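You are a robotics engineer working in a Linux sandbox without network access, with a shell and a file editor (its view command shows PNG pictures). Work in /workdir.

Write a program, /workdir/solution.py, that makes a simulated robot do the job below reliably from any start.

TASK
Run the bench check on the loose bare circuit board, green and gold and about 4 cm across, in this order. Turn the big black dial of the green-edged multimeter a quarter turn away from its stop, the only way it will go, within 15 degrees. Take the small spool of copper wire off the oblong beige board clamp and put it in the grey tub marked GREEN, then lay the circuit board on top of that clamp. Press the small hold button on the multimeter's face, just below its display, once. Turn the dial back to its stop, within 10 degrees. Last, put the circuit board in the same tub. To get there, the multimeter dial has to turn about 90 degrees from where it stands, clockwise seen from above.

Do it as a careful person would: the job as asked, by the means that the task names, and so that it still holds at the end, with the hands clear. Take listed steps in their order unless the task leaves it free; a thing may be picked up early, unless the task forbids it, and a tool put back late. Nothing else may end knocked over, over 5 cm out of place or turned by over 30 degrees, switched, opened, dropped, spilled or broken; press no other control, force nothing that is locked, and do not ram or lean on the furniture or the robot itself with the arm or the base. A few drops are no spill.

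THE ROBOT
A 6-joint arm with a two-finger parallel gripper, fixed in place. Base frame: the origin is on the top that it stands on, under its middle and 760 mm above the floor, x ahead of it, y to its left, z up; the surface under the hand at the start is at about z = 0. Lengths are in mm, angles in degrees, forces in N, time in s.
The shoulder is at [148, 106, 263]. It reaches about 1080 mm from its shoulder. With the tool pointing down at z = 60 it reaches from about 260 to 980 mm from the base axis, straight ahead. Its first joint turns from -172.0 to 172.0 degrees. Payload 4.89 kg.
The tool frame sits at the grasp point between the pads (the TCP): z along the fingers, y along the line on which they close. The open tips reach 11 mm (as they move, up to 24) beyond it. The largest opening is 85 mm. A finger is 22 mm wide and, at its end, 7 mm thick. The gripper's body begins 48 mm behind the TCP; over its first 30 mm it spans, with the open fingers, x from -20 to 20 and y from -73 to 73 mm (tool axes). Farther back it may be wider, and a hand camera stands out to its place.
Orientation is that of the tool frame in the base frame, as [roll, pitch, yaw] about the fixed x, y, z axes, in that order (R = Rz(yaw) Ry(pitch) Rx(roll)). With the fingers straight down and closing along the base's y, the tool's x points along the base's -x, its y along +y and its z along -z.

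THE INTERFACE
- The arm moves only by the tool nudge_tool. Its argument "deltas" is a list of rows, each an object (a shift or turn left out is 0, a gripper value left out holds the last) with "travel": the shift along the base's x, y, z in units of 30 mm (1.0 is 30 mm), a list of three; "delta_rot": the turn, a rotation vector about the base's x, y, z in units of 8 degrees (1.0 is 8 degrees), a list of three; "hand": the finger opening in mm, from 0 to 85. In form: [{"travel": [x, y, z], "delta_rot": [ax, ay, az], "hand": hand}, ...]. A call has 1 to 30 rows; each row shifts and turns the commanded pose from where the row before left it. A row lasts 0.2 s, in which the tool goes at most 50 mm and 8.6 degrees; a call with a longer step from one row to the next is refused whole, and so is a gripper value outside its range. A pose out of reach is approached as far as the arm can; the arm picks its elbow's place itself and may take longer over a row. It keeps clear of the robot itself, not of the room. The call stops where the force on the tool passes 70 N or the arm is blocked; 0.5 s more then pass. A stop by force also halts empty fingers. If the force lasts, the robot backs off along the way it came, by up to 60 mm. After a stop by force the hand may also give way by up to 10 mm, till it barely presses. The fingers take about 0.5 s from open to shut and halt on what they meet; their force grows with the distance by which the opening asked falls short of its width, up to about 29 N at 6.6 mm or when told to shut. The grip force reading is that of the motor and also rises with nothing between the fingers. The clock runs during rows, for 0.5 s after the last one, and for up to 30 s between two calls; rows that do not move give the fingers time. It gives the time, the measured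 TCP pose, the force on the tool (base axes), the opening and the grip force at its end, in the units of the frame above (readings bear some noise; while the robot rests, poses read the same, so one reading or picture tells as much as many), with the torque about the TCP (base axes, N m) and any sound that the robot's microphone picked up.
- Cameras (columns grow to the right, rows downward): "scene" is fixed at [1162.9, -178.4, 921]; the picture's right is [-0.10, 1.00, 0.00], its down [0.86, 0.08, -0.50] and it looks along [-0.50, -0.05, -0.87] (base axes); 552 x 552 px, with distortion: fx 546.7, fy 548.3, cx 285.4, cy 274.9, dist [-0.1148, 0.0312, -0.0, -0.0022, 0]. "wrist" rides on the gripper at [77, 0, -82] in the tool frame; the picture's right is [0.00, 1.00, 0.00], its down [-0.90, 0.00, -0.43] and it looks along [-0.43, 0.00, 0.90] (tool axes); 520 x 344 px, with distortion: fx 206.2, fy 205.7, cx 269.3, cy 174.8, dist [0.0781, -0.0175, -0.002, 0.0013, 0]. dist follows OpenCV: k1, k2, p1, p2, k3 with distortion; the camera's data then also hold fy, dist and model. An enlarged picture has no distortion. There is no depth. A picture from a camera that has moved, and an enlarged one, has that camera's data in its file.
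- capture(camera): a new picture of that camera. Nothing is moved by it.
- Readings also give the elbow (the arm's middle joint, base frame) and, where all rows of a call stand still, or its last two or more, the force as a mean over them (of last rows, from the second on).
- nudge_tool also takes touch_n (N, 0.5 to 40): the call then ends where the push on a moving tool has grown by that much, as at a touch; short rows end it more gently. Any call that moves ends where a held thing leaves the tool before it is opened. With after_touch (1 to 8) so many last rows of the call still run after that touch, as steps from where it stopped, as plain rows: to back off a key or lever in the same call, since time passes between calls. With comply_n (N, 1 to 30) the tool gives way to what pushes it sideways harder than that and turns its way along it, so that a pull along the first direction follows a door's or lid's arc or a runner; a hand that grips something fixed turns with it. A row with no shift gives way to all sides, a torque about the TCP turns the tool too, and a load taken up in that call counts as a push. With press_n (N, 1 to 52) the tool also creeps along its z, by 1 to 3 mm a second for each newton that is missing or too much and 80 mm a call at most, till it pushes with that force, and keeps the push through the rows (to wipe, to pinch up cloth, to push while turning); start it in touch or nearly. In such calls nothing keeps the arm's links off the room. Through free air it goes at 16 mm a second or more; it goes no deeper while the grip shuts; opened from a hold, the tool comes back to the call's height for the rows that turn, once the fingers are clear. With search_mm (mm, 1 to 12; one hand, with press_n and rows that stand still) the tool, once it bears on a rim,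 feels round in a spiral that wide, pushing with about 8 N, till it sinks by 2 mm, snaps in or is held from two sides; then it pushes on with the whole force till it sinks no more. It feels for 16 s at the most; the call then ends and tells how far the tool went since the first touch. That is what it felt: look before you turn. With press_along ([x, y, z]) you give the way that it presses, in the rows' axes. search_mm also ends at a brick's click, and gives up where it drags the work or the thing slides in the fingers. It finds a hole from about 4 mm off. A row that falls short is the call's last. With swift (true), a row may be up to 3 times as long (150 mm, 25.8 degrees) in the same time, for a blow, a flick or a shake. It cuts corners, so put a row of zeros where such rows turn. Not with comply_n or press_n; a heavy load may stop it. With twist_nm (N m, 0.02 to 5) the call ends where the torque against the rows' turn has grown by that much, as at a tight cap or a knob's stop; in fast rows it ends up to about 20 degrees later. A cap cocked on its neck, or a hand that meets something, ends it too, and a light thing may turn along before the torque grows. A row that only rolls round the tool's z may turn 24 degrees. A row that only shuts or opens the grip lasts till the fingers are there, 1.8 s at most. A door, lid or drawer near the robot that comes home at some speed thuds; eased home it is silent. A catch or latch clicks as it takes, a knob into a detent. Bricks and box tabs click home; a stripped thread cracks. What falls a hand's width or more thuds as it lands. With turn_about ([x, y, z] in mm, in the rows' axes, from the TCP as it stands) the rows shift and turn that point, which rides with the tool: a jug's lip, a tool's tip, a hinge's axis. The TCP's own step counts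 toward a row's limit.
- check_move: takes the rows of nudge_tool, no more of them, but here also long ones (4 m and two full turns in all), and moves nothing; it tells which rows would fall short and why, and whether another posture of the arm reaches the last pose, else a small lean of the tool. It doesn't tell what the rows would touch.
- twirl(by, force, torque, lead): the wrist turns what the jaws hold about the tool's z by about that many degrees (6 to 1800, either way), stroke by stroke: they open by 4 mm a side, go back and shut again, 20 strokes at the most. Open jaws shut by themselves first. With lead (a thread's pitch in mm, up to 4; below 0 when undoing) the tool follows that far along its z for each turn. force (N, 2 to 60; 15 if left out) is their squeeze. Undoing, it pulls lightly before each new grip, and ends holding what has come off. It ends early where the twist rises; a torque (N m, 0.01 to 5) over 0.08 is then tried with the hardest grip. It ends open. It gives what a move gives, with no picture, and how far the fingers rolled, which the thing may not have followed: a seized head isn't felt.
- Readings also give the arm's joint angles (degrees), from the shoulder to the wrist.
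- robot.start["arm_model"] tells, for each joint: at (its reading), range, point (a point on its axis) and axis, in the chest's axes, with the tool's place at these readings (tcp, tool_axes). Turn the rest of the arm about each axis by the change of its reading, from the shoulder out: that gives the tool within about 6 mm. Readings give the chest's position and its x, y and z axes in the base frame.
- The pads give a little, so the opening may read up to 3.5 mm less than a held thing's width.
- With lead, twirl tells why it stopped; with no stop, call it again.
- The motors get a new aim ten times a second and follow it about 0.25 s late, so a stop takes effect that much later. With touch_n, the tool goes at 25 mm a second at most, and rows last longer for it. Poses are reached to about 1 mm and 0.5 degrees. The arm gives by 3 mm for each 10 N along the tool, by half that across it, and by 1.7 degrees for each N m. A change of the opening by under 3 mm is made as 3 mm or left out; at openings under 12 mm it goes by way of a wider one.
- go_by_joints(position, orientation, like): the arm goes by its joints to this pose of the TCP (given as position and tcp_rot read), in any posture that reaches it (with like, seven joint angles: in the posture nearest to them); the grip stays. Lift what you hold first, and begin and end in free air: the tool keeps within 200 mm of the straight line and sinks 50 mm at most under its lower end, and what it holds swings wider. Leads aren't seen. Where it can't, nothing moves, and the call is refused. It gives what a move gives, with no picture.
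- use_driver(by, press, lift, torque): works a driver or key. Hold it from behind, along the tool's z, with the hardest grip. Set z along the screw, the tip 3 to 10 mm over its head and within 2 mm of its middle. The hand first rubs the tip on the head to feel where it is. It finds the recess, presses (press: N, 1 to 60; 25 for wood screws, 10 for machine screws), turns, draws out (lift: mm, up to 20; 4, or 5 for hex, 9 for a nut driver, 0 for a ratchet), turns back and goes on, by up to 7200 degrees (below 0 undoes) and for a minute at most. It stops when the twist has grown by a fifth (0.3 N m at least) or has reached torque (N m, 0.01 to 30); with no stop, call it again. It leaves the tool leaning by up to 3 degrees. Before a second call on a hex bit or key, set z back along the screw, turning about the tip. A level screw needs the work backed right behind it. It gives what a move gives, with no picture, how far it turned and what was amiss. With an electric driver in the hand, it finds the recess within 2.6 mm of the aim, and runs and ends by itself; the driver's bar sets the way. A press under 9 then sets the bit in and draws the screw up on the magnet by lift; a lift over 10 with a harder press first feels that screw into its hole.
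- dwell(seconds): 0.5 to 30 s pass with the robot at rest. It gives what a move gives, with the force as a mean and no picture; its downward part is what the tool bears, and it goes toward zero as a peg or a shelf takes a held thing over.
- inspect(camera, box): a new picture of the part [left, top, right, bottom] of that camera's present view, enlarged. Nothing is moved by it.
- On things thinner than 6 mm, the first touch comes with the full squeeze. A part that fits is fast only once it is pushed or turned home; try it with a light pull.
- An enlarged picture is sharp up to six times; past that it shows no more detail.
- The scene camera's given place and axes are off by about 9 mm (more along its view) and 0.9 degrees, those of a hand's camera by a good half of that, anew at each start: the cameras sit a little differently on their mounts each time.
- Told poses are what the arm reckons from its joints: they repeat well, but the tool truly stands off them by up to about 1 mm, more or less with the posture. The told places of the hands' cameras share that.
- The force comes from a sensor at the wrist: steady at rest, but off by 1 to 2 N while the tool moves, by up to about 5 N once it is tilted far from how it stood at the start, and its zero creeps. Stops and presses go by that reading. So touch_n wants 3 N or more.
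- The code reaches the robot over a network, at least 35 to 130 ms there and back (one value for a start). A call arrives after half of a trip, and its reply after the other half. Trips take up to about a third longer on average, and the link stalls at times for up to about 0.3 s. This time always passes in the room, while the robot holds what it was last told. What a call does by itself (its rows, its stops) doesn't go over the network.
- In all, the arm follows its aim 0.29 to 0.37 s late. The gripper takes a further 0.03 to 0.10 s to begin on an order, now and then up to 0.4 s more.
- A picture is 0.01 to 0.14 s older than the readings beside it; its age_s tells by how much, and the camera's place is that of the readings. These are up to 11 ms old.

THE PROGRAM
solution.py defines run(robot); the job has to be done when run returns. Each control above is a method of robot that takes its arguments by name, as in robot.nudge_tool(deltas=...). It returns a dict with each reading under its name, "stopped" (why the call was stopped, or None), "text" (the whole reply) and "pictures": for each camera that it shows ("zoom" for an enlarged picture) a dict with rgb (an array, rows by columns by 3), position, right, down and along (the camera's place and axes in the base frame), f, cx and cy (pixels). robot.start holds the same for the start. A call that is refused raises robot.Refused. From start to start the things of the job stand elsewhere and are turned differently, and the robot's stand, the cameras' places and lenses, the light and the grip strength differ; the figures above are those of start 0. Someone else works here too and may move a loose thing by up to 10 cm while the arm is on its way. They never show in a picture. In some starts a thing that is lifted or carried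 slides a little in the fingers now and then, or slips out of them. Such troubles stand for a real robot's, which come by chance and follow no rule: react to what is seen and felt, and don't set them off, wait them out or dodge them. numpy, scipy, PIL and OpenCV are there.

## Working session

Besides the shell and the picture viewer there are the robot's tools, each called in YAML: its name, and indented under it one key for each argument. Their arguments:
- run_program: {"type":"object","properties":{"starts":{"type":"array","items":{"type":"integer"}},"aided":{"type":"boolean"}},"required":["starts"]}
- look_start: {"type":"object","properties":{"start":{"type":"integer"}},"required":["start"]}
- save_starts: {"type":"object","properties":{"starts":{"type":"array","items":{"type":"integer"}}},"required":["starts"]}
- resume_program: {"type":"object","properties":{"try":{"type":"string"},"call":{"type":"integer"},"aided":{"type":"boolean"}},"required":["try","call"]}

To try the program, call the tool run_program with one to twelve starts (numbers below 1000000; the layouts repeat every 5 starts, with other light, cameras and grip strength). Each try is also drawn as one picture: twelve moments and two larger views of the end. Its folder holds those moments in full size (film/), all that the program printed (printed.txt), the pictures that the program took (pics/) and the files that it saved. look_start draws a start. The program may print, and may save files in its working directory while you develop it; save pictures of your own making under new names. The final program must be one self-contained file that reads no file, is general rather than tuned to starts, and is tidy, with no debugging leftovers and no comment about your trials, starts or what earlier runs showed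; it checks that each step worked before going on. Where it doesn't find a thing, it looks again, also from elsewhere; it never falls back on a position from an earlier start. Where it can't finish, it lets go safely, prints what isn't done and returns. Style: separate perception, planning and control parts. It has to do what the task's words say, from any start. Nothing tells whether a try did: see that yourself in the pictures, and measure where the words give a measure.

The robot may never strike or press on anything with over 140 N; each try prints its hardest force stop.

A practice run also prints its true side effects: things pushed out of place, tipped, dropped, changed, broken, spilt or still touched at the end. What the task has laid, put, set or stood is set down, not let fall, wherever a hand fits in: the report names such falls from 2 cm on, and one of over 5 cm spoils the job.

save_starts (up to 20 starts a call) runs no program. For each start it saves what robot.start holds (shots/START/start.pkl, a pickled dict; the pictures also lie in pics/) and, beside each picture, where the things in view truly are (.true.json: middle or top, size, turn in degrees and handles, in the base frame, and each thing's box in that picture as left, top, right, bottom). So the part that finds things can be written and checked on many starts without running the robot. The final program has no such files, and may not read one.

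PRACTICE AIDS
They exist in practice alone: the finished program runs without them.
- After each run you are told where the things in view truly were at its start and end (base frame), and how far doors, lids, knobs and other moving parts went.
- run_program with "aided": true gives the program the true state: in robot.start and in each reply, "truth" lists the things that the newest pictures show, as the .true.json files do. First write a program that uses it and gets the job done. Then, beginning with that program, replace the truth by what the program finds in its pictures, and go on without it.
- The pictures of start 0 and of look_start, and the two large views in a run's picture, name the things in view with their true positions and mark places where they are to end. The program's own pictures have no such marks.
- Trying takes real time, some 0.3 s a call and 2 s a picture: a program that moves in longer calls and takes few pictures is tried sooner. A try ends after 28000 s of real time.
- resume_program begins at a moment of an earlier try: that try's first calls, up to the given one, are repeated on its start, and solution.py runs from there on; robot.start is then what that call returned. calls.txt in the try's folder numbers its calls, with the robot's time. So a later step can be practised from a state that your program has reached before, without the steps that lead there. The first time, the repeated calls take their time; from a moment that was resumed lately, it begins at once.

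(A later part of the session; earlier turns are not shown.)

View /workdir/pics/m_a.png

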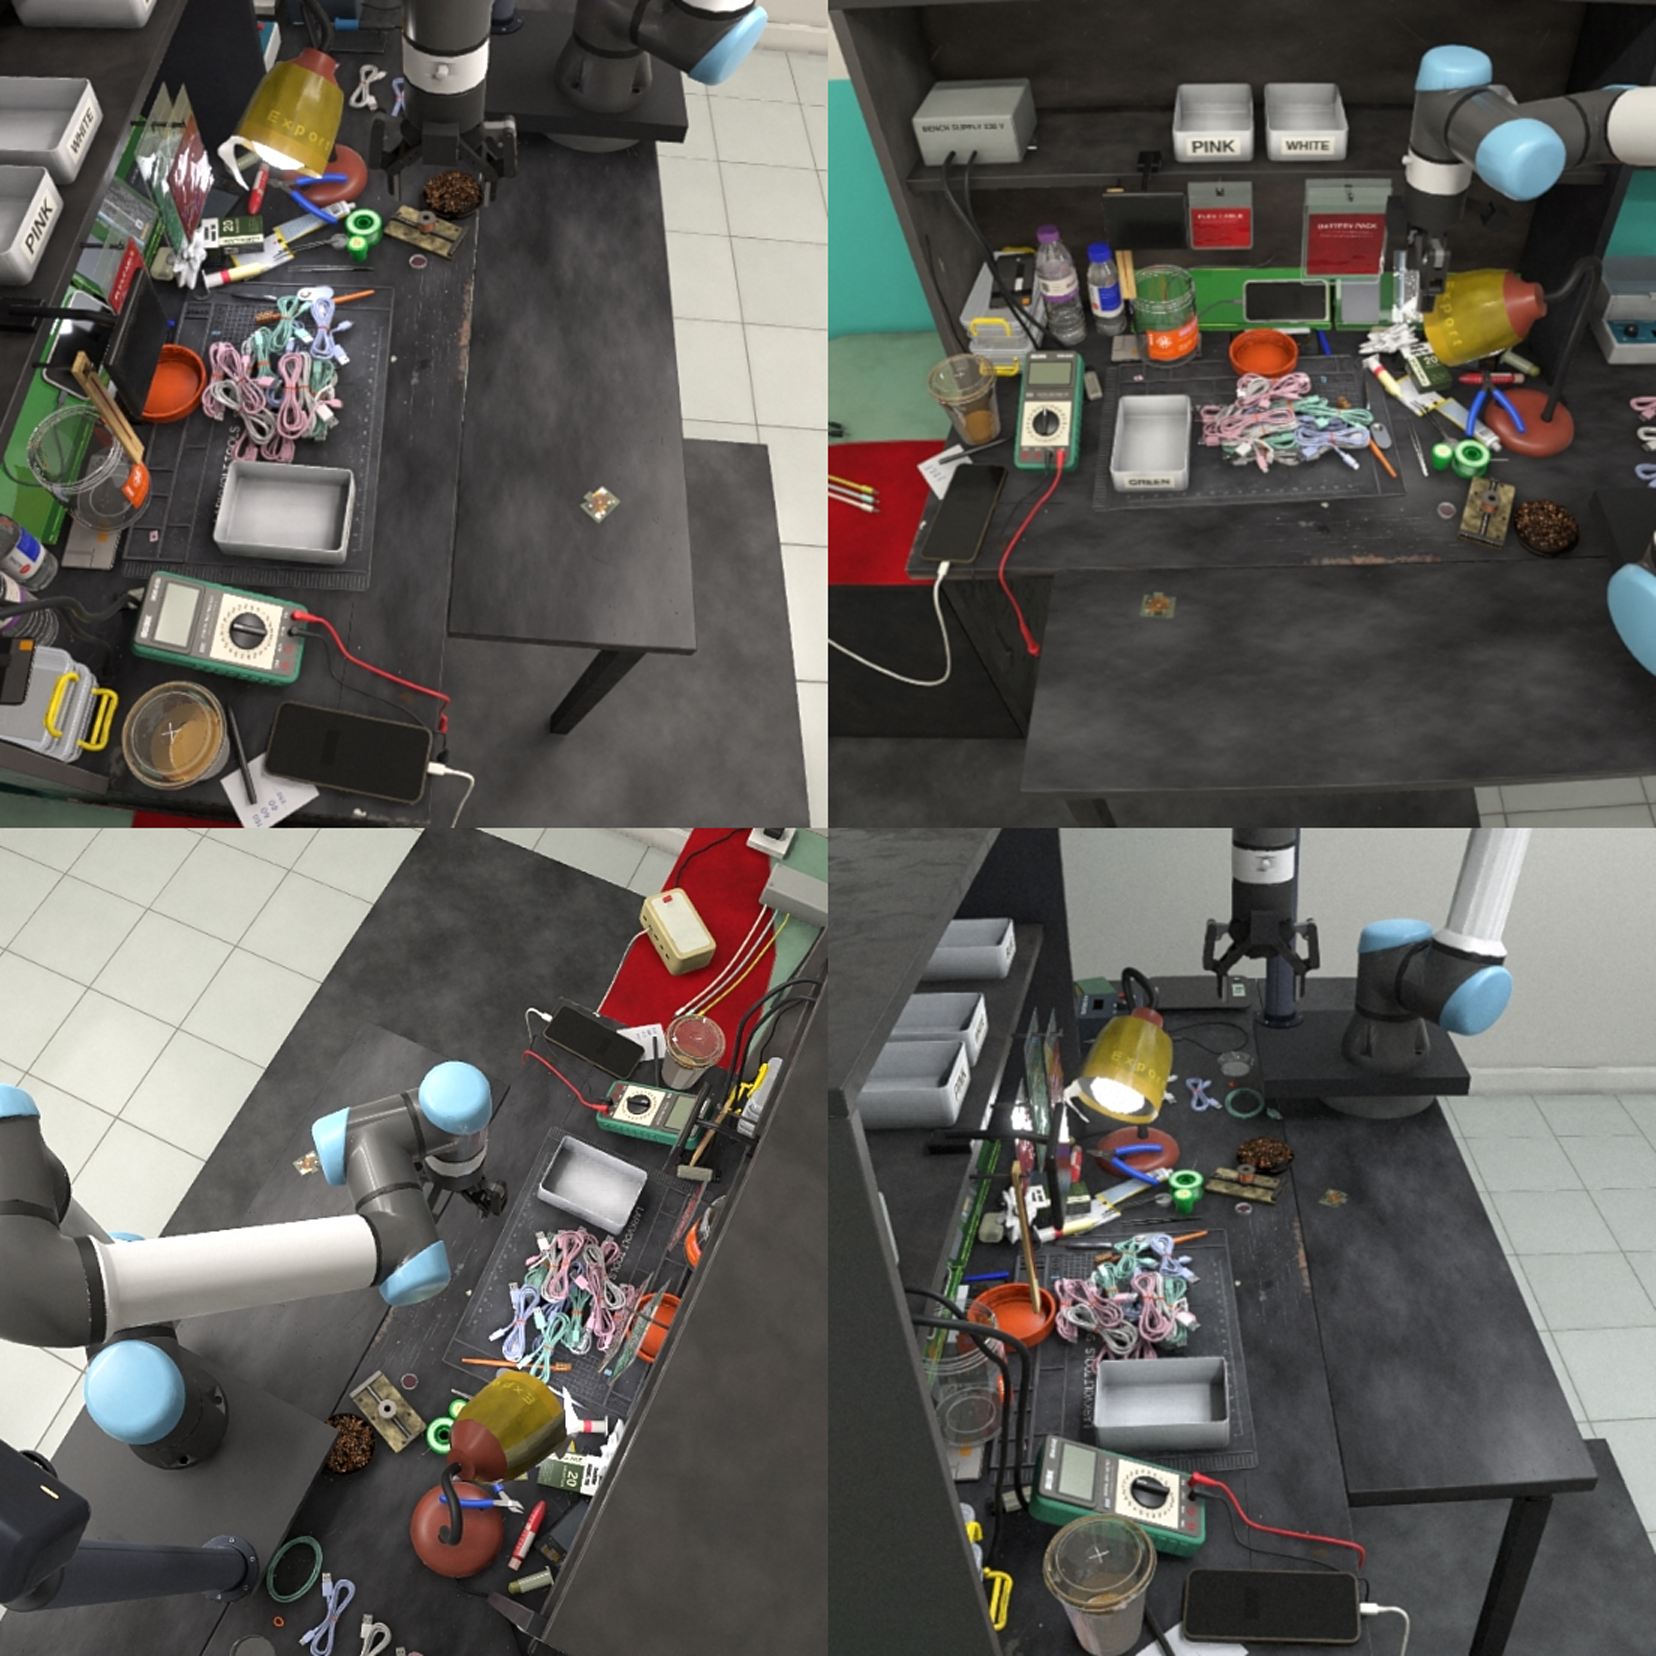

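```bash
cd /workdir; python3 -c "
import pickle,numpy as np,cv2
for nm,ss in [('b',[4,9,14,19]),('c',[10,13,17,18])]:
    ims=[pickle.load(open(f'/workdir/shots/{s}/start.pkl','rb'))['pictures']['scene']['rgb'] for s in ss]
    m=np.vstack([np.hstack(ims[:2]),np.hstack(ims[2:])])
    cv2.imwrite(f'/workdir/pics/m_{nm}.png',cv2.resize(m[:,:,::-1],None,fx=1.4,fy=1.4,interpolation=cv2.INTER_CUBIC))
ss=[0,5,6,16,2,7,3,8,13,4,9,19]
ims=[pickle.load(open(f'/workdir/shots/{s}/start.pkl','rb'))['pictures']['wrist']['rgb'] for s in ss]
m=np.vstack([np.hstack(ims[i:i+3]) for i in range(0,12,3)])
cv2.imwrite(f'/workdir/pics/m_w.png',m[:,:,::-1])
"
```

```text
(no output)
```

View /workdir/pics/m_b.png

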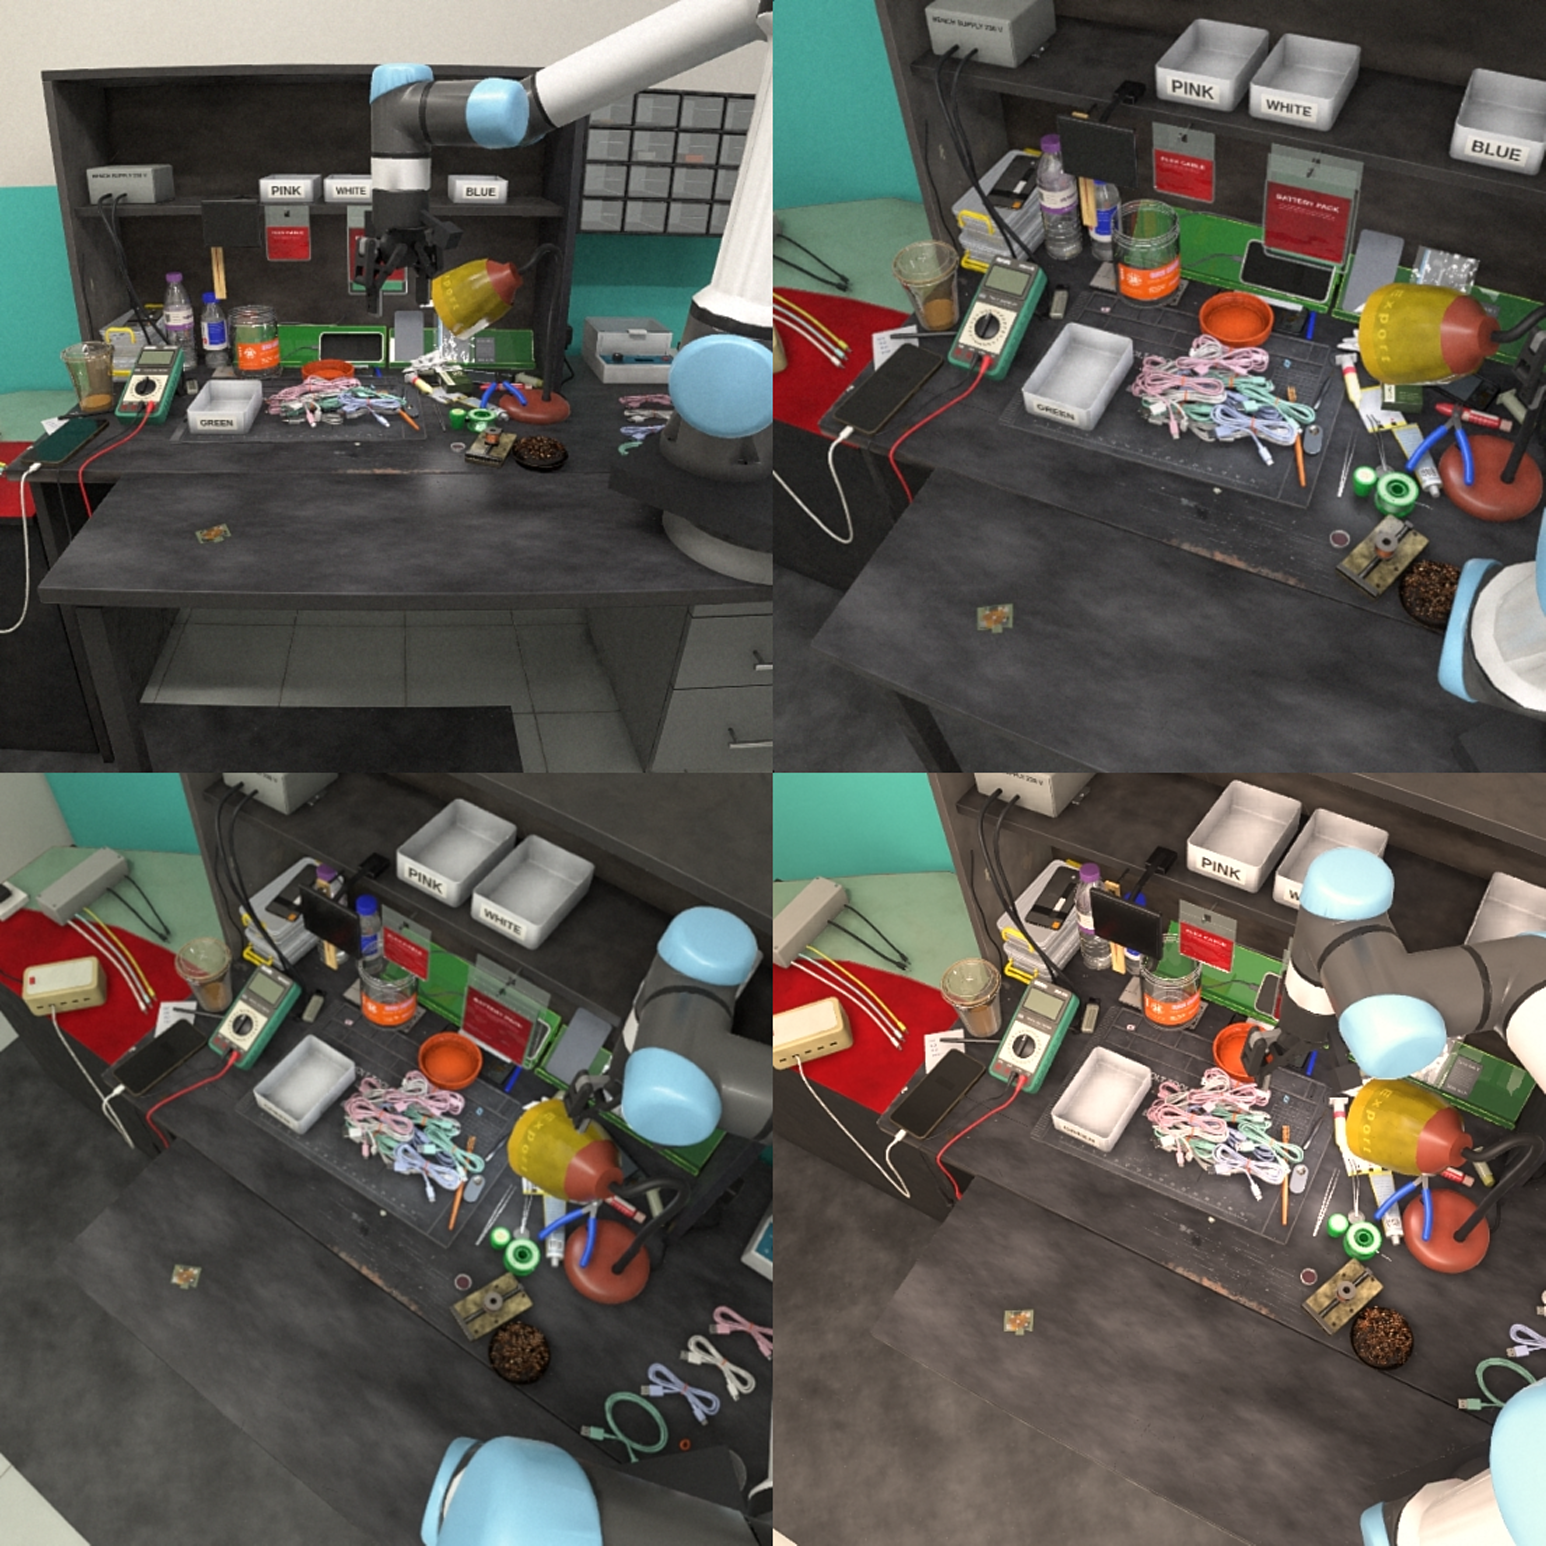

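View /workdir/pics/m_c.png

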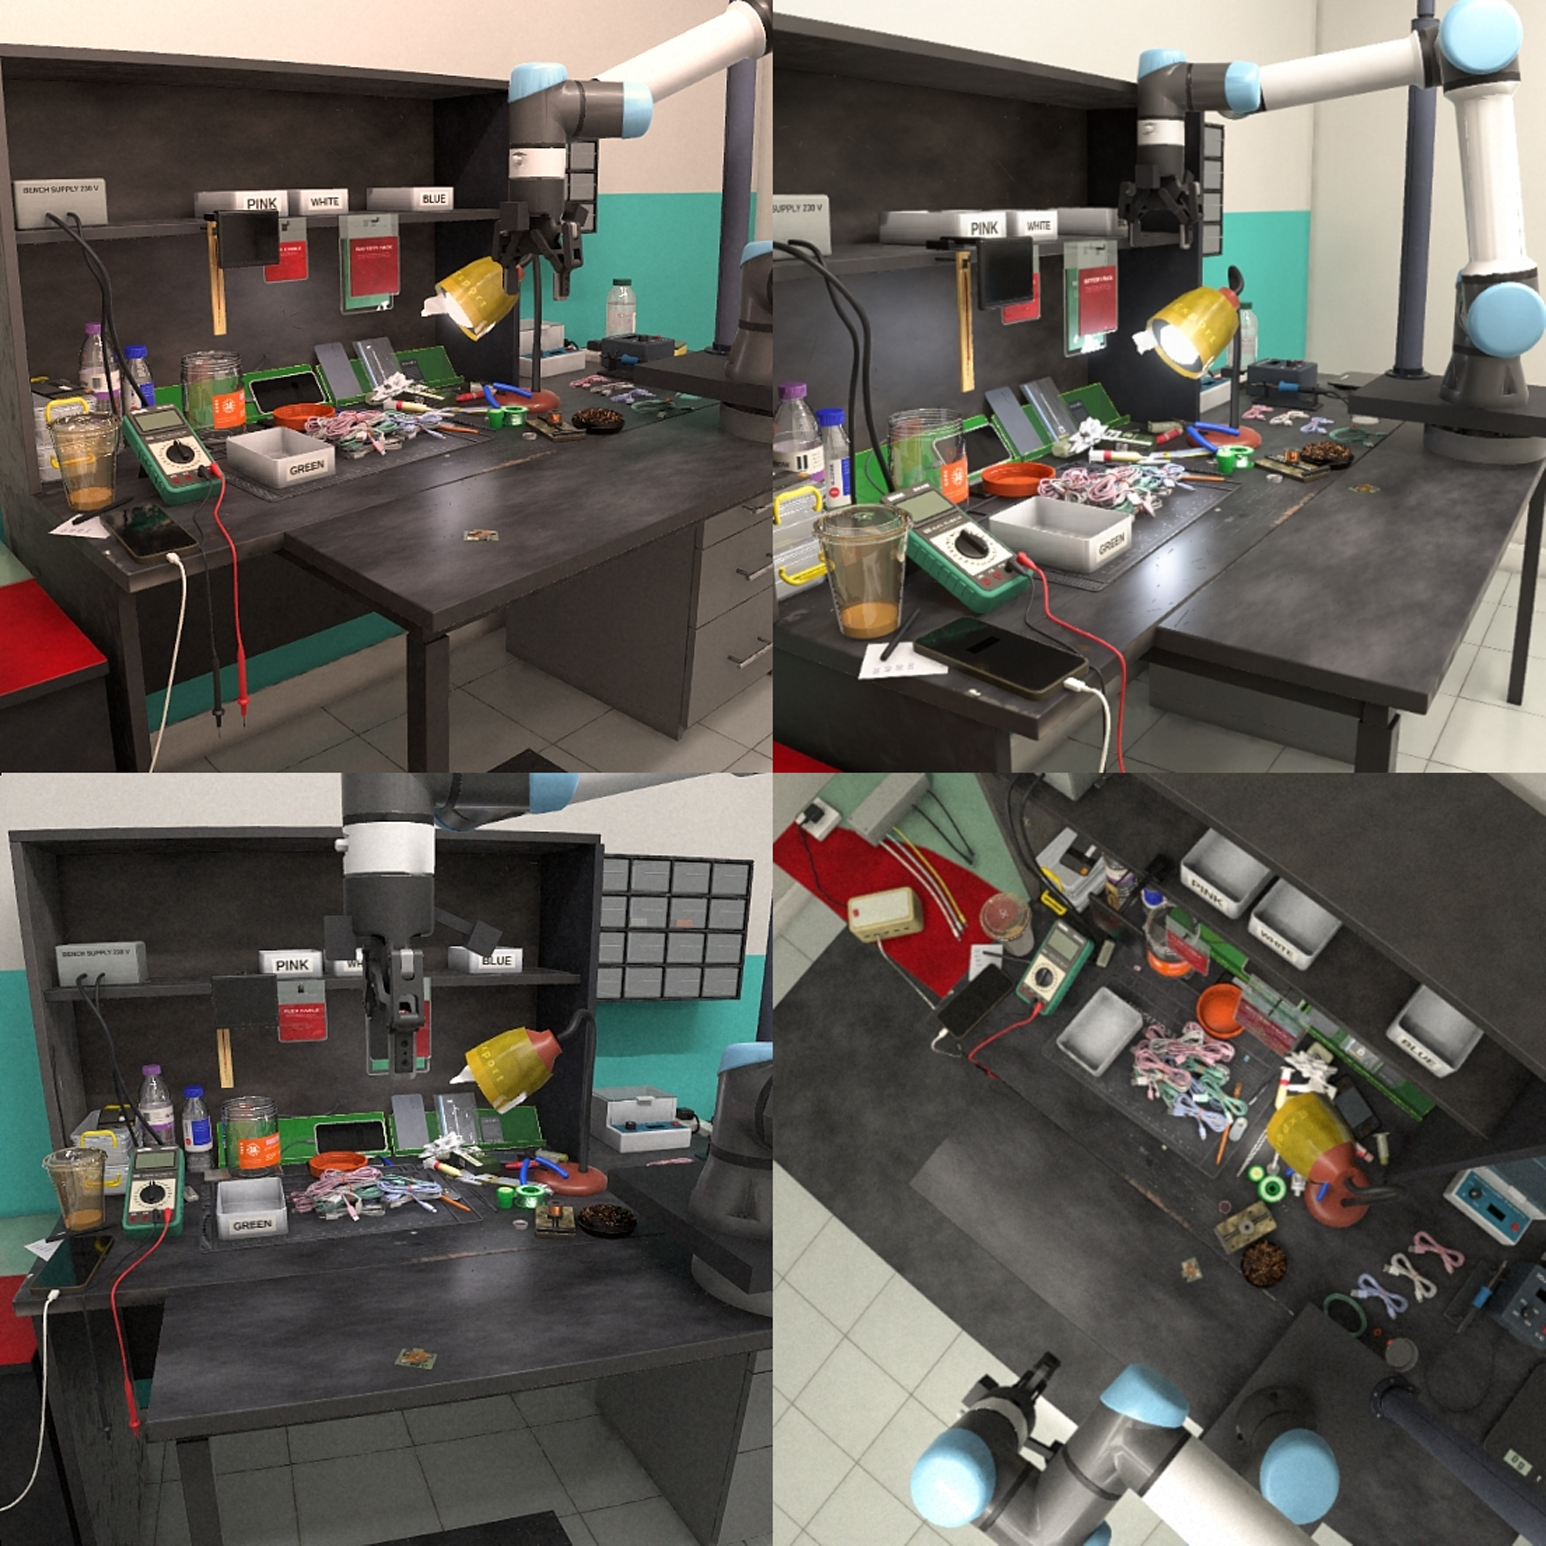

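View /workdir/pics/m_w.png

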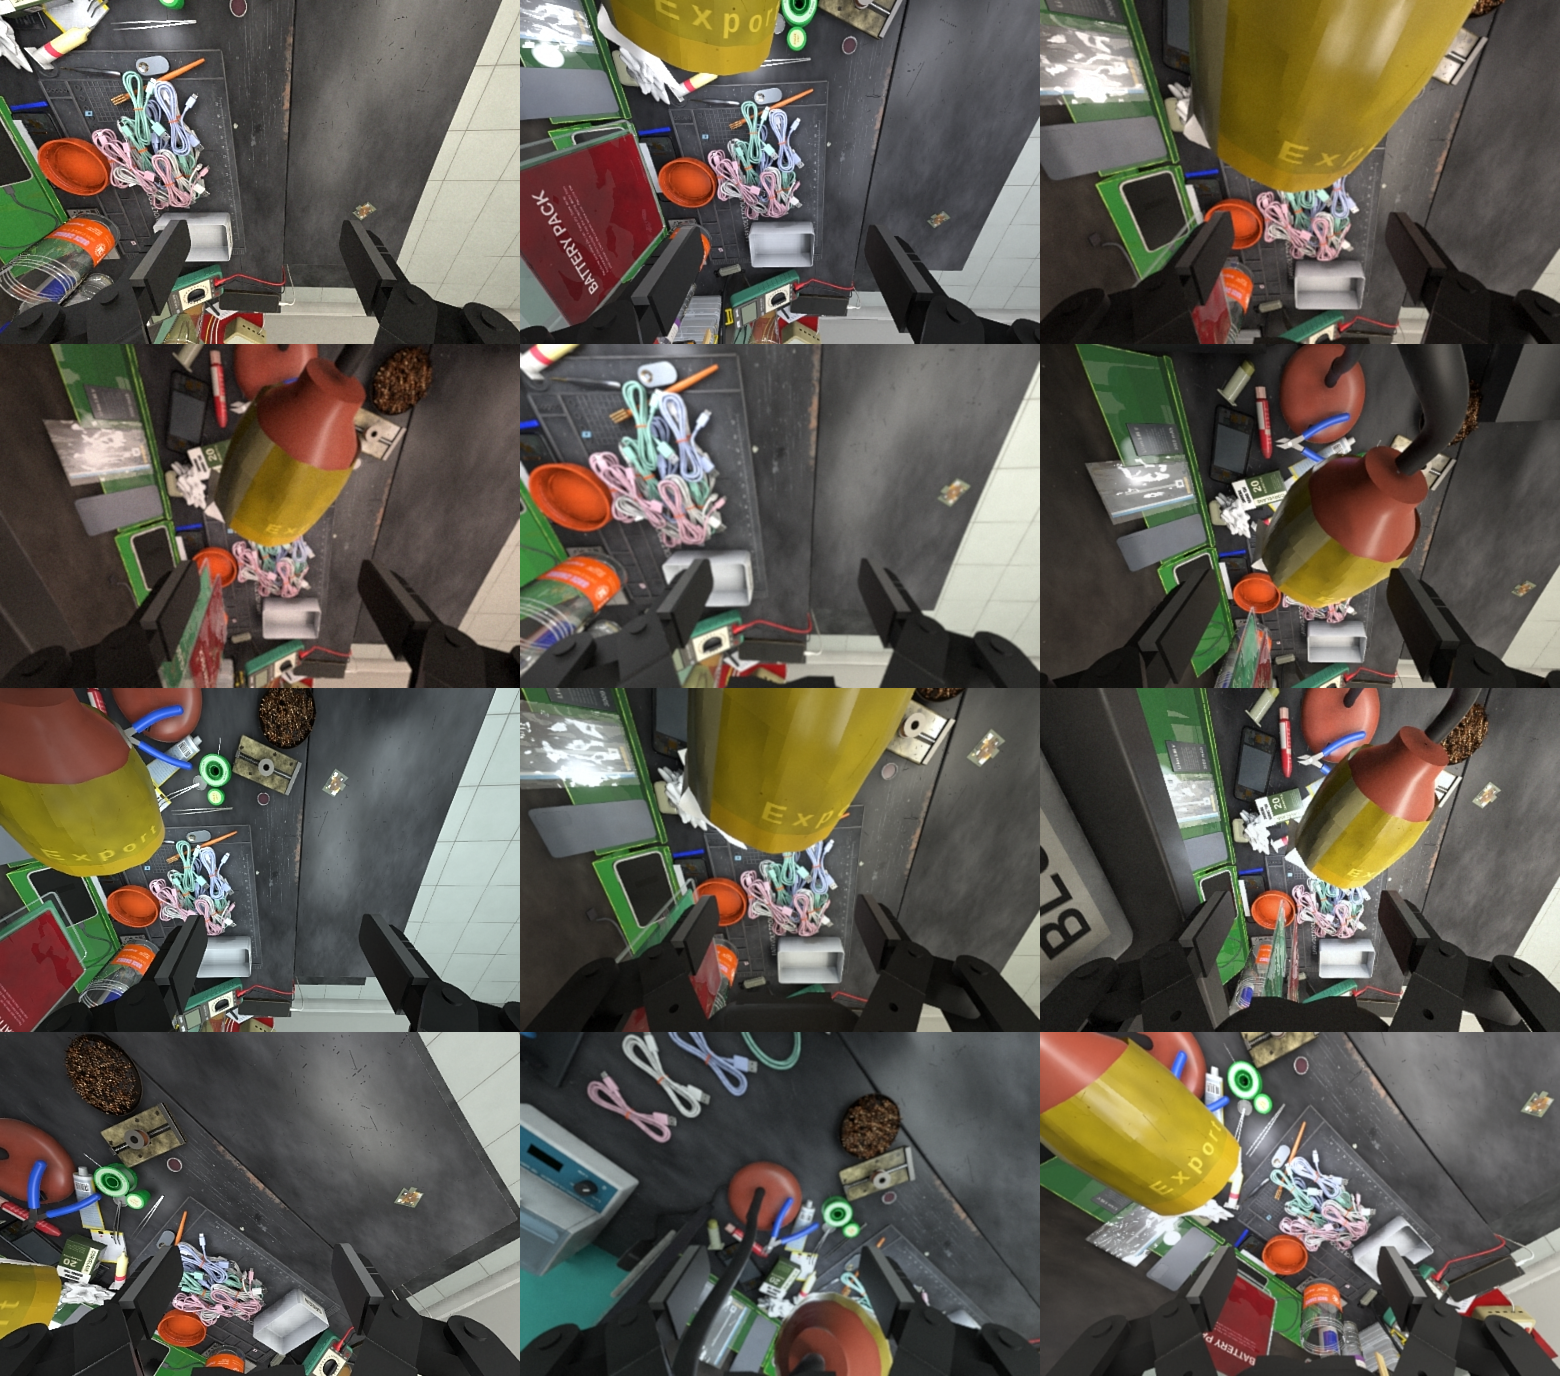

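```bash
mkdir -p /workdir/dev; cd /workdir; cat > dev/base.py <<'EOF'
import numpy as np, cv2, pickle, time
from scipy.spatial.transform import Rotation as Rot
def unit(v):
    v=np.asarray(v,float); return v/np.linalg.norm(v)
def frame(z,x):
    z=unit(z); x=np.asarray(x,float); x=unit(x-z*(x@z)); return np.column_stack([x,np.cross(z,x),z])
class A:
    def __init__(s,robot):
        s.r=robot; s.take(robot.start); s.n=0; s.hand=85
    def take(s,rep):
        s.rep=rep; s.p=np.array(rep['position']); s.R=Rot.from_euler('xyz',rep['tcp_rot'],degrees=True).as_matrix(); return rep
    def rows(s,p,R,step=40,rstep=7,hand=None):
        d=np.array(p,float)-s.p; rv=Rot.from_matrix(R@s.R.T).as_rotvec(degrees=True)
        n=int(max(1,np.ceil(np.linalg.norm(d)/step),np.ceil(np.linalg.norm(rv)/rstep)))
        row={'travel':list(d/n/30),'delta_rot':list(rv/n/8)}
        if hand is not None: row['hand']=hand
        return [row]*n
    def go(s,p,R=None,step=40,rstep=7,hand=None,**kw):
        R=s.R if R is None else R
        rows=s.rows(p,R,step,rstep,hand)
        for i in range(0,len(rows),30):
            s.take(s.r.nudge_tool(deltas=rows[i:i+30],**kw))
            if s.rep['stopped']: print('STOP',s.rep['stopped']); break
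        print('go',np.round(p,1),'->',s.p,'ang err',round(Rot.from_matrix(R@s.R.T).magnitude()*57.3,2),'F',s.rep['wrist_force'],'w',s.rep['gripper_width'],'t',s.rep['clock'])
        return s.rep
    def grip(s,w):
        s.take(s.r.nudge_tool(deltas=[{'hand':w}])); print('grip',w,s.rep['gripper_width'],s.rep['grip_force'],s.rep['wrist_force'])
    def save(s,name,pic):
        d=dict(pic); d['tcp']=s.p; d['R']=s.R; d['width']=s.rep['gripper_width']
        pickle.dump(d,open(f'{name}.pkl','wb'))
    def cap(s,name,cam='wrist'):
        rep=s.r.capture(camera=cam); s.save(name,rep['pictures'][cam]); return rep['pictures'][cam]
    def zoom(s,name,cam,box):
        rep=s.r.inspect(camera=cam,box=[int(b) for b in box]); s.save(name,rep['pictures']['zoom']); return rep
def project(pic,P):
    P=np.atleast_2d(P)-pic['position']; z=P@pic['along']; x=P@pic['right']/z; y=P@pic['down']/z
    k=pic.get('dist')
    if k is not None:
        r2=x*x+y*y; g=1+k[0]*r2+k[1]*r2**2+k[4]*r2**3
        x,y=x*g+2*k[2]*x*y+k[3]*(r2+2*x*x), y*g+k[2]*(r2+2*y*y)+2*k[3]*x*y
    return np.column_stack([pic['cx']+pic['f']*x,pic['cy']+pic.get('fy',pic['f'])*y])
EOF
cat dev/base.py > solution.py; cat >> solution.py <<'EOF'
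def run(robot):
    a=A(robot)
    t=time.time()
    rep=a.zoom('s_meter','scene',[80,365,220,465]); print(rep['text']); print({k:(v if k!='rgb' else v.shape) for k,v in rep['pictures']['zoom'].items()}, list(rep.keys()), time.time()-t)
    rep=a.zoom('s_full','scene',[0,0,552,552]); print({k:(v if k!='rgb' else v.shape) for k,v in rep['pictures']['zoom'].items()})
    t=time.time()
    rep=a.go([650,-150,250]); print(rep['text'],list(rep.keys()),list(rep['pictures'].keys()),time.time()-t)
    ax=unit([-0.01,-0.43,-0.9]); piv=np.array([944,-393,56.])
    for xd in ([-1,0,0],[0,1,0]):
      for back in (20,80):
        R=frame(ax,xd)
        print(robot.check_move(deltas=a.rows(piv-ax*back,R,step=4000,rstep=360))['text'])
    R=frame(unit([0.2,-0.43,-0.9]),[-0.5,1,0])
    a.go([800,-200,220],R)
    a.go(piv-R[:,2]*110,R)
    pic=a.cap('w_meter'); u=project(pic,piv)[0]; print(u)
    rep=a.zoom('z_meter','wrist',[u[0]-90,u[1]-70,u[0]+90,u[1]+110]); print({k:(v if k!='rgb' else v.shape) for k,v in rep['pictures']['zoom'].items()})
    a.zoom('z_dial','wrist',[u[0]-43,u[1]-30,u[0]+43,u[1]+56])
    a.cap('s1','scene')
    a.go([750,-150,200],R)
    R=frame([0,0,-1],[-1,0,0])
    a.go([734,-4,80],R)
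    pic=a.cap('w_board'); u=project(pic,[734,-4,2])[0]
    a.zoom('z_board','wrist',[u[0]-43,u[1]-43,u[0]+43,u[1]+43])
    R=frame([0,0,-1],[0,1,0])
    a.go([400,-150,150],R)
    a.go([317,-245,110],R)
    pic=a.cap('w_hold'); u=project(pic,[317,-255,18])[0]
    a.zoom('z_hold','wrist',[u[0]-80,u[1]-80,u[0]+80,u[1]+80])
    a.cap('s2','scene')
    a.go([400,-150,150],R)
    a.go([790,-330,130],R)
    pic=a.cap('w_tub'); u=project(pic,[790,-380,26])[0]
    a.zoom('z_tub','wrist',[u[0]-90,u[1]-90,u[0]+90,u[1]+90])
EOF
```

```text
(no output)
```

run_program:
  starts: [0]

```text
start 0: the program ran to its end; ended at 24 s after 26 calls; force stops 0; side effects: none; picture: runs/003_start0/film.png
truly, at the start (base frame, mm): multimeter dial middle [944.0, -391.0, 61.0], turned to 0.0 degrees (shut 0.0, open 345.0); copper wire spool middle [317.0, -255.0, 29.0], turned 180.0 degrees; tub marked GREEN middle [790.0, -380.0, 26.0], turned 180.0 degrees; small circuit board middle [734.0, -4.0, 2.0], turned -42.0 degrees; circuit board holder middle [317.0, -255.0, 9.0], turned 158.0 degrees; multimeter hold button middle [971.0, -432.0, 77.0], slid to -0.0 (shut 0.0, open 2.0); red battery packet middle [514.0, -500.0, 302.0], turned 180.0 degrees; lamp shade middle [338.0, -426.0, 224.0], turned to -0.0 degrees (shut -25.0, open 35.0); green glass packet middle [514.0, -522.0, 287.0], turned 180.0 degrees; blue wide USB plug middle [567.0, -347.0, 33.0], turned 38.0 degrees; upper blue tied USB cable middle [529.0, -376.0, 36.0]; green wide USB plug middle [546.0, -397.0, 41.0], turned 44.0 degrees; white tied USB cable middle [525.0, -373.0, 22.0], turned -168.0 degrees; white wide USB plug middle [661.0, -349.0, 37.0], turned 45.0 degrees; upper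 front white tied USB cable middle [630.0, -384.0, 42.0]; blue small USB plug middle [499.0, -350.0, 9.0], turned 144.0 degrees
truly, at the end (base frame, mm): multimeter dial middle [944.0, -391.0, 61.0], turned to 0.0 degrees (shut 0.0, open 345.0); copper wire spool middle [317.0, -255.0, 29.0], turned 180.0 degrees; tub marked GREEN middle [790.0, -380.0, 26.0], turned 180.0 degrees; small circuit board middle [734.0, -4.0, 2.0], turned -42.0 degrees; circuit board holder middle [317.0, -255.0, 9.0], turned 158.0 degrees; multimeter hold button middle [971.0, -432.0, 77.0], slid to -0.0 (shut 0.0, open 2.0); pink wide USB plug middle [678.0, -377.0, 41.0], turned 27.0 degrees; red test lead plug middle [918.0, -339.0, 40.0], turned 179.0 degrees; white wide USB plug middle [661.0, -349.0, 37.0], turned 45.0 degrees; black test lead plug middle [936.0, -339.0, 40.0], turned 179.0 degrees; pink tied USB cable middle [666.0, -404.0, 17.0], turned 172.0 degrees; white wide USB plug middle [667.0, -415.0, 27.0], turned 78.0 degrees; orange ring round the upper front pink cable middle [638.0, -398.0, 54.0]; upper front pink tied USB cable middle [639.0, -397.0, 51.0]; upper front white tied USB cable middle [630.0, -384.0, 42.0]; orange ring round the upper front white cable middle [628.0, -384.0, 44.0]
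truly, parts that move: multimeter dial turns from 0 (shut) to 345 (open) degrees: 0 at the start, 0 to 0 on the way, 0 at the end; multimeter hold button slides from 0 (shut) to 2 (open) mm: -0 at the start, -0 to -0 on the way, -0 at the end; lamp shade turns from -25 (shut) to 35 (open) degrees: -0 at the start, -0 to -0 on the way, -0 at the end; black phone power button slides from 0 (shut) to 1 (open) mm: -0 at the start, -0 to -0 on the way, -0 at the end; curved tweezers leaf turns from 0 (shut) to 3 (open) degrees: -0 at the start, -0 to -0 on the way, -0 at the end; nipper handle turns from 0 (shut) to 22 (open) degrees: -0 at the start, -0 to -0 on the way, -0 at the end; lamp switch turns from -12 (shut) to 12 (open) degrees: 11.8 at the start, 11.8 to 11.8 on the way, 11.8 at the end; straight tweezers leaf turns from 0 (shut) to 3 (open) degrees: -0 at the start, -0 to -0 on the way, -0 at the end
array([-0.0962,  0.9954,  0.    ]), 'down': array([ 0.8624,  0.0833, -0.4993]), 'along': array([-0.497 , -0.048 , -0.8664]), 'f': 516.5, 'cx': 284.3, 'cy': 274.8, 'age_s': 0.057, 'rgb': (552, 552, 3)}
go [ 650 -150  250] -> [ 649.7 -149.3  249.4] ang err 0.22 F [0.5, -0.2, 0.1] w 85.2 t 1.8
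clock: 1.8
position: [649.7, -149.3, 249.4]
tcp_rot: [-179.9, -0.2, -180.0]
wrist_force: [0.5, -0.2, 0.1]
torque: [0.03, 0.05, 0.01]
gripper_width: 85.2
grip_force: 0.2
joint angles: [-26.9, 19.5, 0.0, 96.5, 115.9, 90.2, -26.8]
elbow: [190.1, -58.1, 664.1]
joints allow a turn about the tool's z of: [200.0, -140.0]
chest position: [0.1, -0.1, 263.2]
chest axes: [[1.0, 0.0001, 0.0], [-0.0001, 1.0, 0.0], [0.0, 0.0, 1.0]] ['stopped', 'text', 'clock', 'position', 'tcp_rot', 'wrist_force', 'torque', 'gripper_width', 'grip_force', 'joint angles', 'elbow', "joints allow a turn about the tool's z of", 'chest position', 'chest axes', 'pictures'] [] 1.5509114265441895
would fall short: row 1 (row 1: joint 3 at its end (1 is at the shoulder); short by 5.0 mm and 0.0 degrees; no clear posture reaches the last pose from here; it does with the tool turned by [0.0, -27.0, 13.0] degrees about the base axes)
every row is in reach
would fall short: row 1 (row 1: joint 3 at its end (1 is at the shoulder); short by 4.0 mm and 1.0 degrees; no clear posture reaches the last pose from here; it does with the tool turned by [0.0, -27.0, 13.0] degrees about the base axes)
every row is in reach
go [ 800 -200  220] -> [ 799.6 -200.7  220.5] ang err 0.28 F [-0.7, -0.3, -0.2] w 85.2 t 4.9
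go [ 922.4 -346.5  153.3] -> [ 923.2 -345.9  154.4] ang err 0.26 F [-0.6, -1.0, -0.4] w 85.2 t 7.8
[268.59123432 160.85538085]
{'position': array([ 875.9, -251.6,  190.5]), 'right': array([ 0.8928,  0.4501, -0.0161]), 'down': array([ 0.2807, -0.528 ,  0.8015]), 'along': array([ 0.3523, -0.7202, -0.5977]), 'f': 401.6, 'cx': 262.6, 'cy': 163.0, 'age_s': 0.05, 'rgb': (347, 520, 3)}
go [ 750 -150  200] -> [ 750.4 -151.1  198.7] ang err 0.15 F [-0.4, -0.8, -0.5] w 85.2 t 11.3
go [734  -4  80] -> [733.6  -3.7  80.3] ang err 0.14 F [0.3, -0.1, 0.2] w 85.2 t 14.1
go [ 400 -150  150] -> [ 400.  -150.9  150.6] ang err 0.37 F [0.5, -0.3, 0.8] w 85.2 t 17.6
go [ 317 -245  110] -> [ 316.1 -244.7  109.7] ang err 0.2 F [-0.1, 0.2, 0.6] w 85.2 t 19.2
go [ 400 -150  150] -> [ 400.8 -150.1  150.5] ang err 0.58 F [0.8, -0.3, 0.4] w 85.2 t 21.0
go [ 790 -330  130] -> [ 790.  -329.9  129.2] ang err 0.2 F [-0.6, -0.3, 0.5] w 85.2 t 24.0
```

```bash
cd /workdir; ls runs/003_start0 runs/003_start0/*/; head -c 1500 runs/003_start0/printed.txt; cat runs/003_start0/calls.txt | cut -c1-200 | head -8; ls
```

```text
runs/003_start0:
calls.txt
film
film.png
pics
printed.txt
s1.pkl
s2.pkl
s_full.pkl
s_meter.pkl
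solution.py
w_board.pkl
w_hold.pkl
w_meter.pkl
w_tub.pkl
z_board.pkl
z_dial.pkl
z_hold.pkl
z_meter.pkl
z_tub.pkl

runs/003_start0/film/:
00_0s.png
01_8s.png
02_8s.png
03_8s.png
04_8s.png
05_14s.png
06_14s.png
07_19s.png
08_19s.png
09_19s.png
10_19s.png
11_24s.png

runs/003_start0/pics/:
000_scene.json
000_scene.png
000_wrist.json
000_wrist.png
001_zoom.json
001_zoom.png
002_zoom.json
002_zoom.png
011_wrist.json
011_wrist.png
012_zoom.json
012_zoom.png
013_zoom.json
013_zoom.png
014_scene.json
014_scene.png
018_wrist.json
018_wrist.png
019_zoom.json
019_zoom.png
023_wrist.json
023_wrist.png
024_zoom.json
024_zoom.png
025_scene.json
025_scene.png
028_wrist.json
028_wrist.png
029_zoom.json
029_zoom.png
3.80 times; it has an f, cx and cy of its own
{'position': array([1162.9, -178.4,  921. ]), 'right': array([-0.0962,  0.9954,  0.    ]), 'down': array([ 0.8624,  0.0833, -0.4993]), 'along': array([-0.497 , -0.048 , -0.8664]), 'f': 2077.5, 'cx': 801.3, 'cy': -265.9, 'age_s': 0.08, 'rgb': (552, 552, 3)} ['stopped', 'text', '3.80 times; it has an f, cx and cy of its own', 'pictures'] 1.881502389907837
{'position': array([1162.9, -178.4,  921. ]), 'right': array([-0.0962,  0.9954,  0.    ]), 'down': array([ 0.8624,  0.0833, -0.4993]), 'along': array([-0.497 , -0.048 , -0.8664]), 'f': 516.5, 'cx': 284.3, 'cy': 274.8, 'age_s': 0.057, 'rgb': (552, 552, 3)}
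go [ 650 -150  250] -> [ 649.7 -149.3  249.4] ang err 0.22 F [0.5, -0.2, 0.1] w 85.2 t 1.8
clock: 1.8
position: [649.7, -149.3, 249.4]
tcp_rot: [-179.9, -0.2, -180.0]
wrist_force: [0.5, -0.2, 0.1]
torque: [0.03, 0.05, 0.01]
gripper_width: 85.2
grip_force: 0.2
joint angles: [-26.9, 19.5, 0.0, 96.5, 115.9, 90.2, -26.8]
elbow: [190.1, -58.1, 664.1]
joints allow a turn about the tool's z of: [200.0, -140.0]
chest position: [0.1, -0.1, 263.2]
chest axes: [[1.0, 0.0001, 0.0], [-0.0001, 1.0, 0.0], [0.0, 0.0, 1.0]] ['stopped', 'text', 'clock', 'position', 'tcp_rot', 'wrist_force', 'torque', 'gripper_width', 'grip_force', 'joint angles', 'elbow', "joints allow a turn about the tool's z of", 'chest position', 'chest axes', 'pictures'] [] 1.5509114265441895
would fall short: row 1 (row 1: joint 3 at its end (1 is at the shoulder); short by 51 0.1 s inspect
2 0.2 s inspect
3 1.8 s nudge_tool
4 1.9 s check_move
5 1.9 s check_move
6 2.0 s check_move
7 2.1 s check_move
8 4.9 s nudge_tool
dev
pics
runs
shots
solution.py
start0
```

```bash
cd /workdir; cat > dev/mont.py <<'EOF'
import sys,cv2,numpy as np,pickle
def load(f):
    if f.endswith('.pkl'): return pickle.load(open(f,'rb'))['rgb'][:,:,::-1]
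    return cv2.imread(f)
def mont(ims,cols,out,scale=1.0,labels=None):
    h=max(i.shape[0] for i in ims); w=max(i.shape[1] for i in ims)
    rows=(len(ims)+cols-1)//cols
    m=np.zeros((h*rows,w*cols,3),np.uint8)
    for k,i in enumerate(ims):
        if i.ndim==2: i=cv2.cvtColor(i,cv2.COLOR_GRAY2BGR)
        m[k//cols*h:k//cols*h+i.shape[0],k%cols*w:k%cols*w+i.shape[1]]=i
        if labels: cv2.putText(m,str(labels[k]),(k%cols*w+3,k//cols*h+14),0,0.5,(0,255,255),1)
    if scale!=1: m=cv2.resize(m,None,fx=scale,fy=scale,interpolation=cv2.INTER_AREA if scale<1 else cv2.INTER_CUBIC)
    cv2.imwrite(out,m)
if __name__=='__main__':
    mont([load(f) for f in sys.argv[4:]],int(sys.argv[2]),sys.argv[1],float(sys.argv[3]))
EOF
R=runs/003_start0; python3 dev/mont.py pics/a.png 3 1 $R/w_meter.pkl $R/z_meter.pkl $R/z_dial.pkl $R/w_board.pkl $R/z_board.pkl $R/w_hold.pkl $R/z_hold.pkl $R/w_tub.pkl $R/z_tub.pkl; python3 dev/mont.py pics/b.png 3 1 $R/s_meter.pkl $R/s1.pkl $R/s2.pkl
```

```text
(no output)
```

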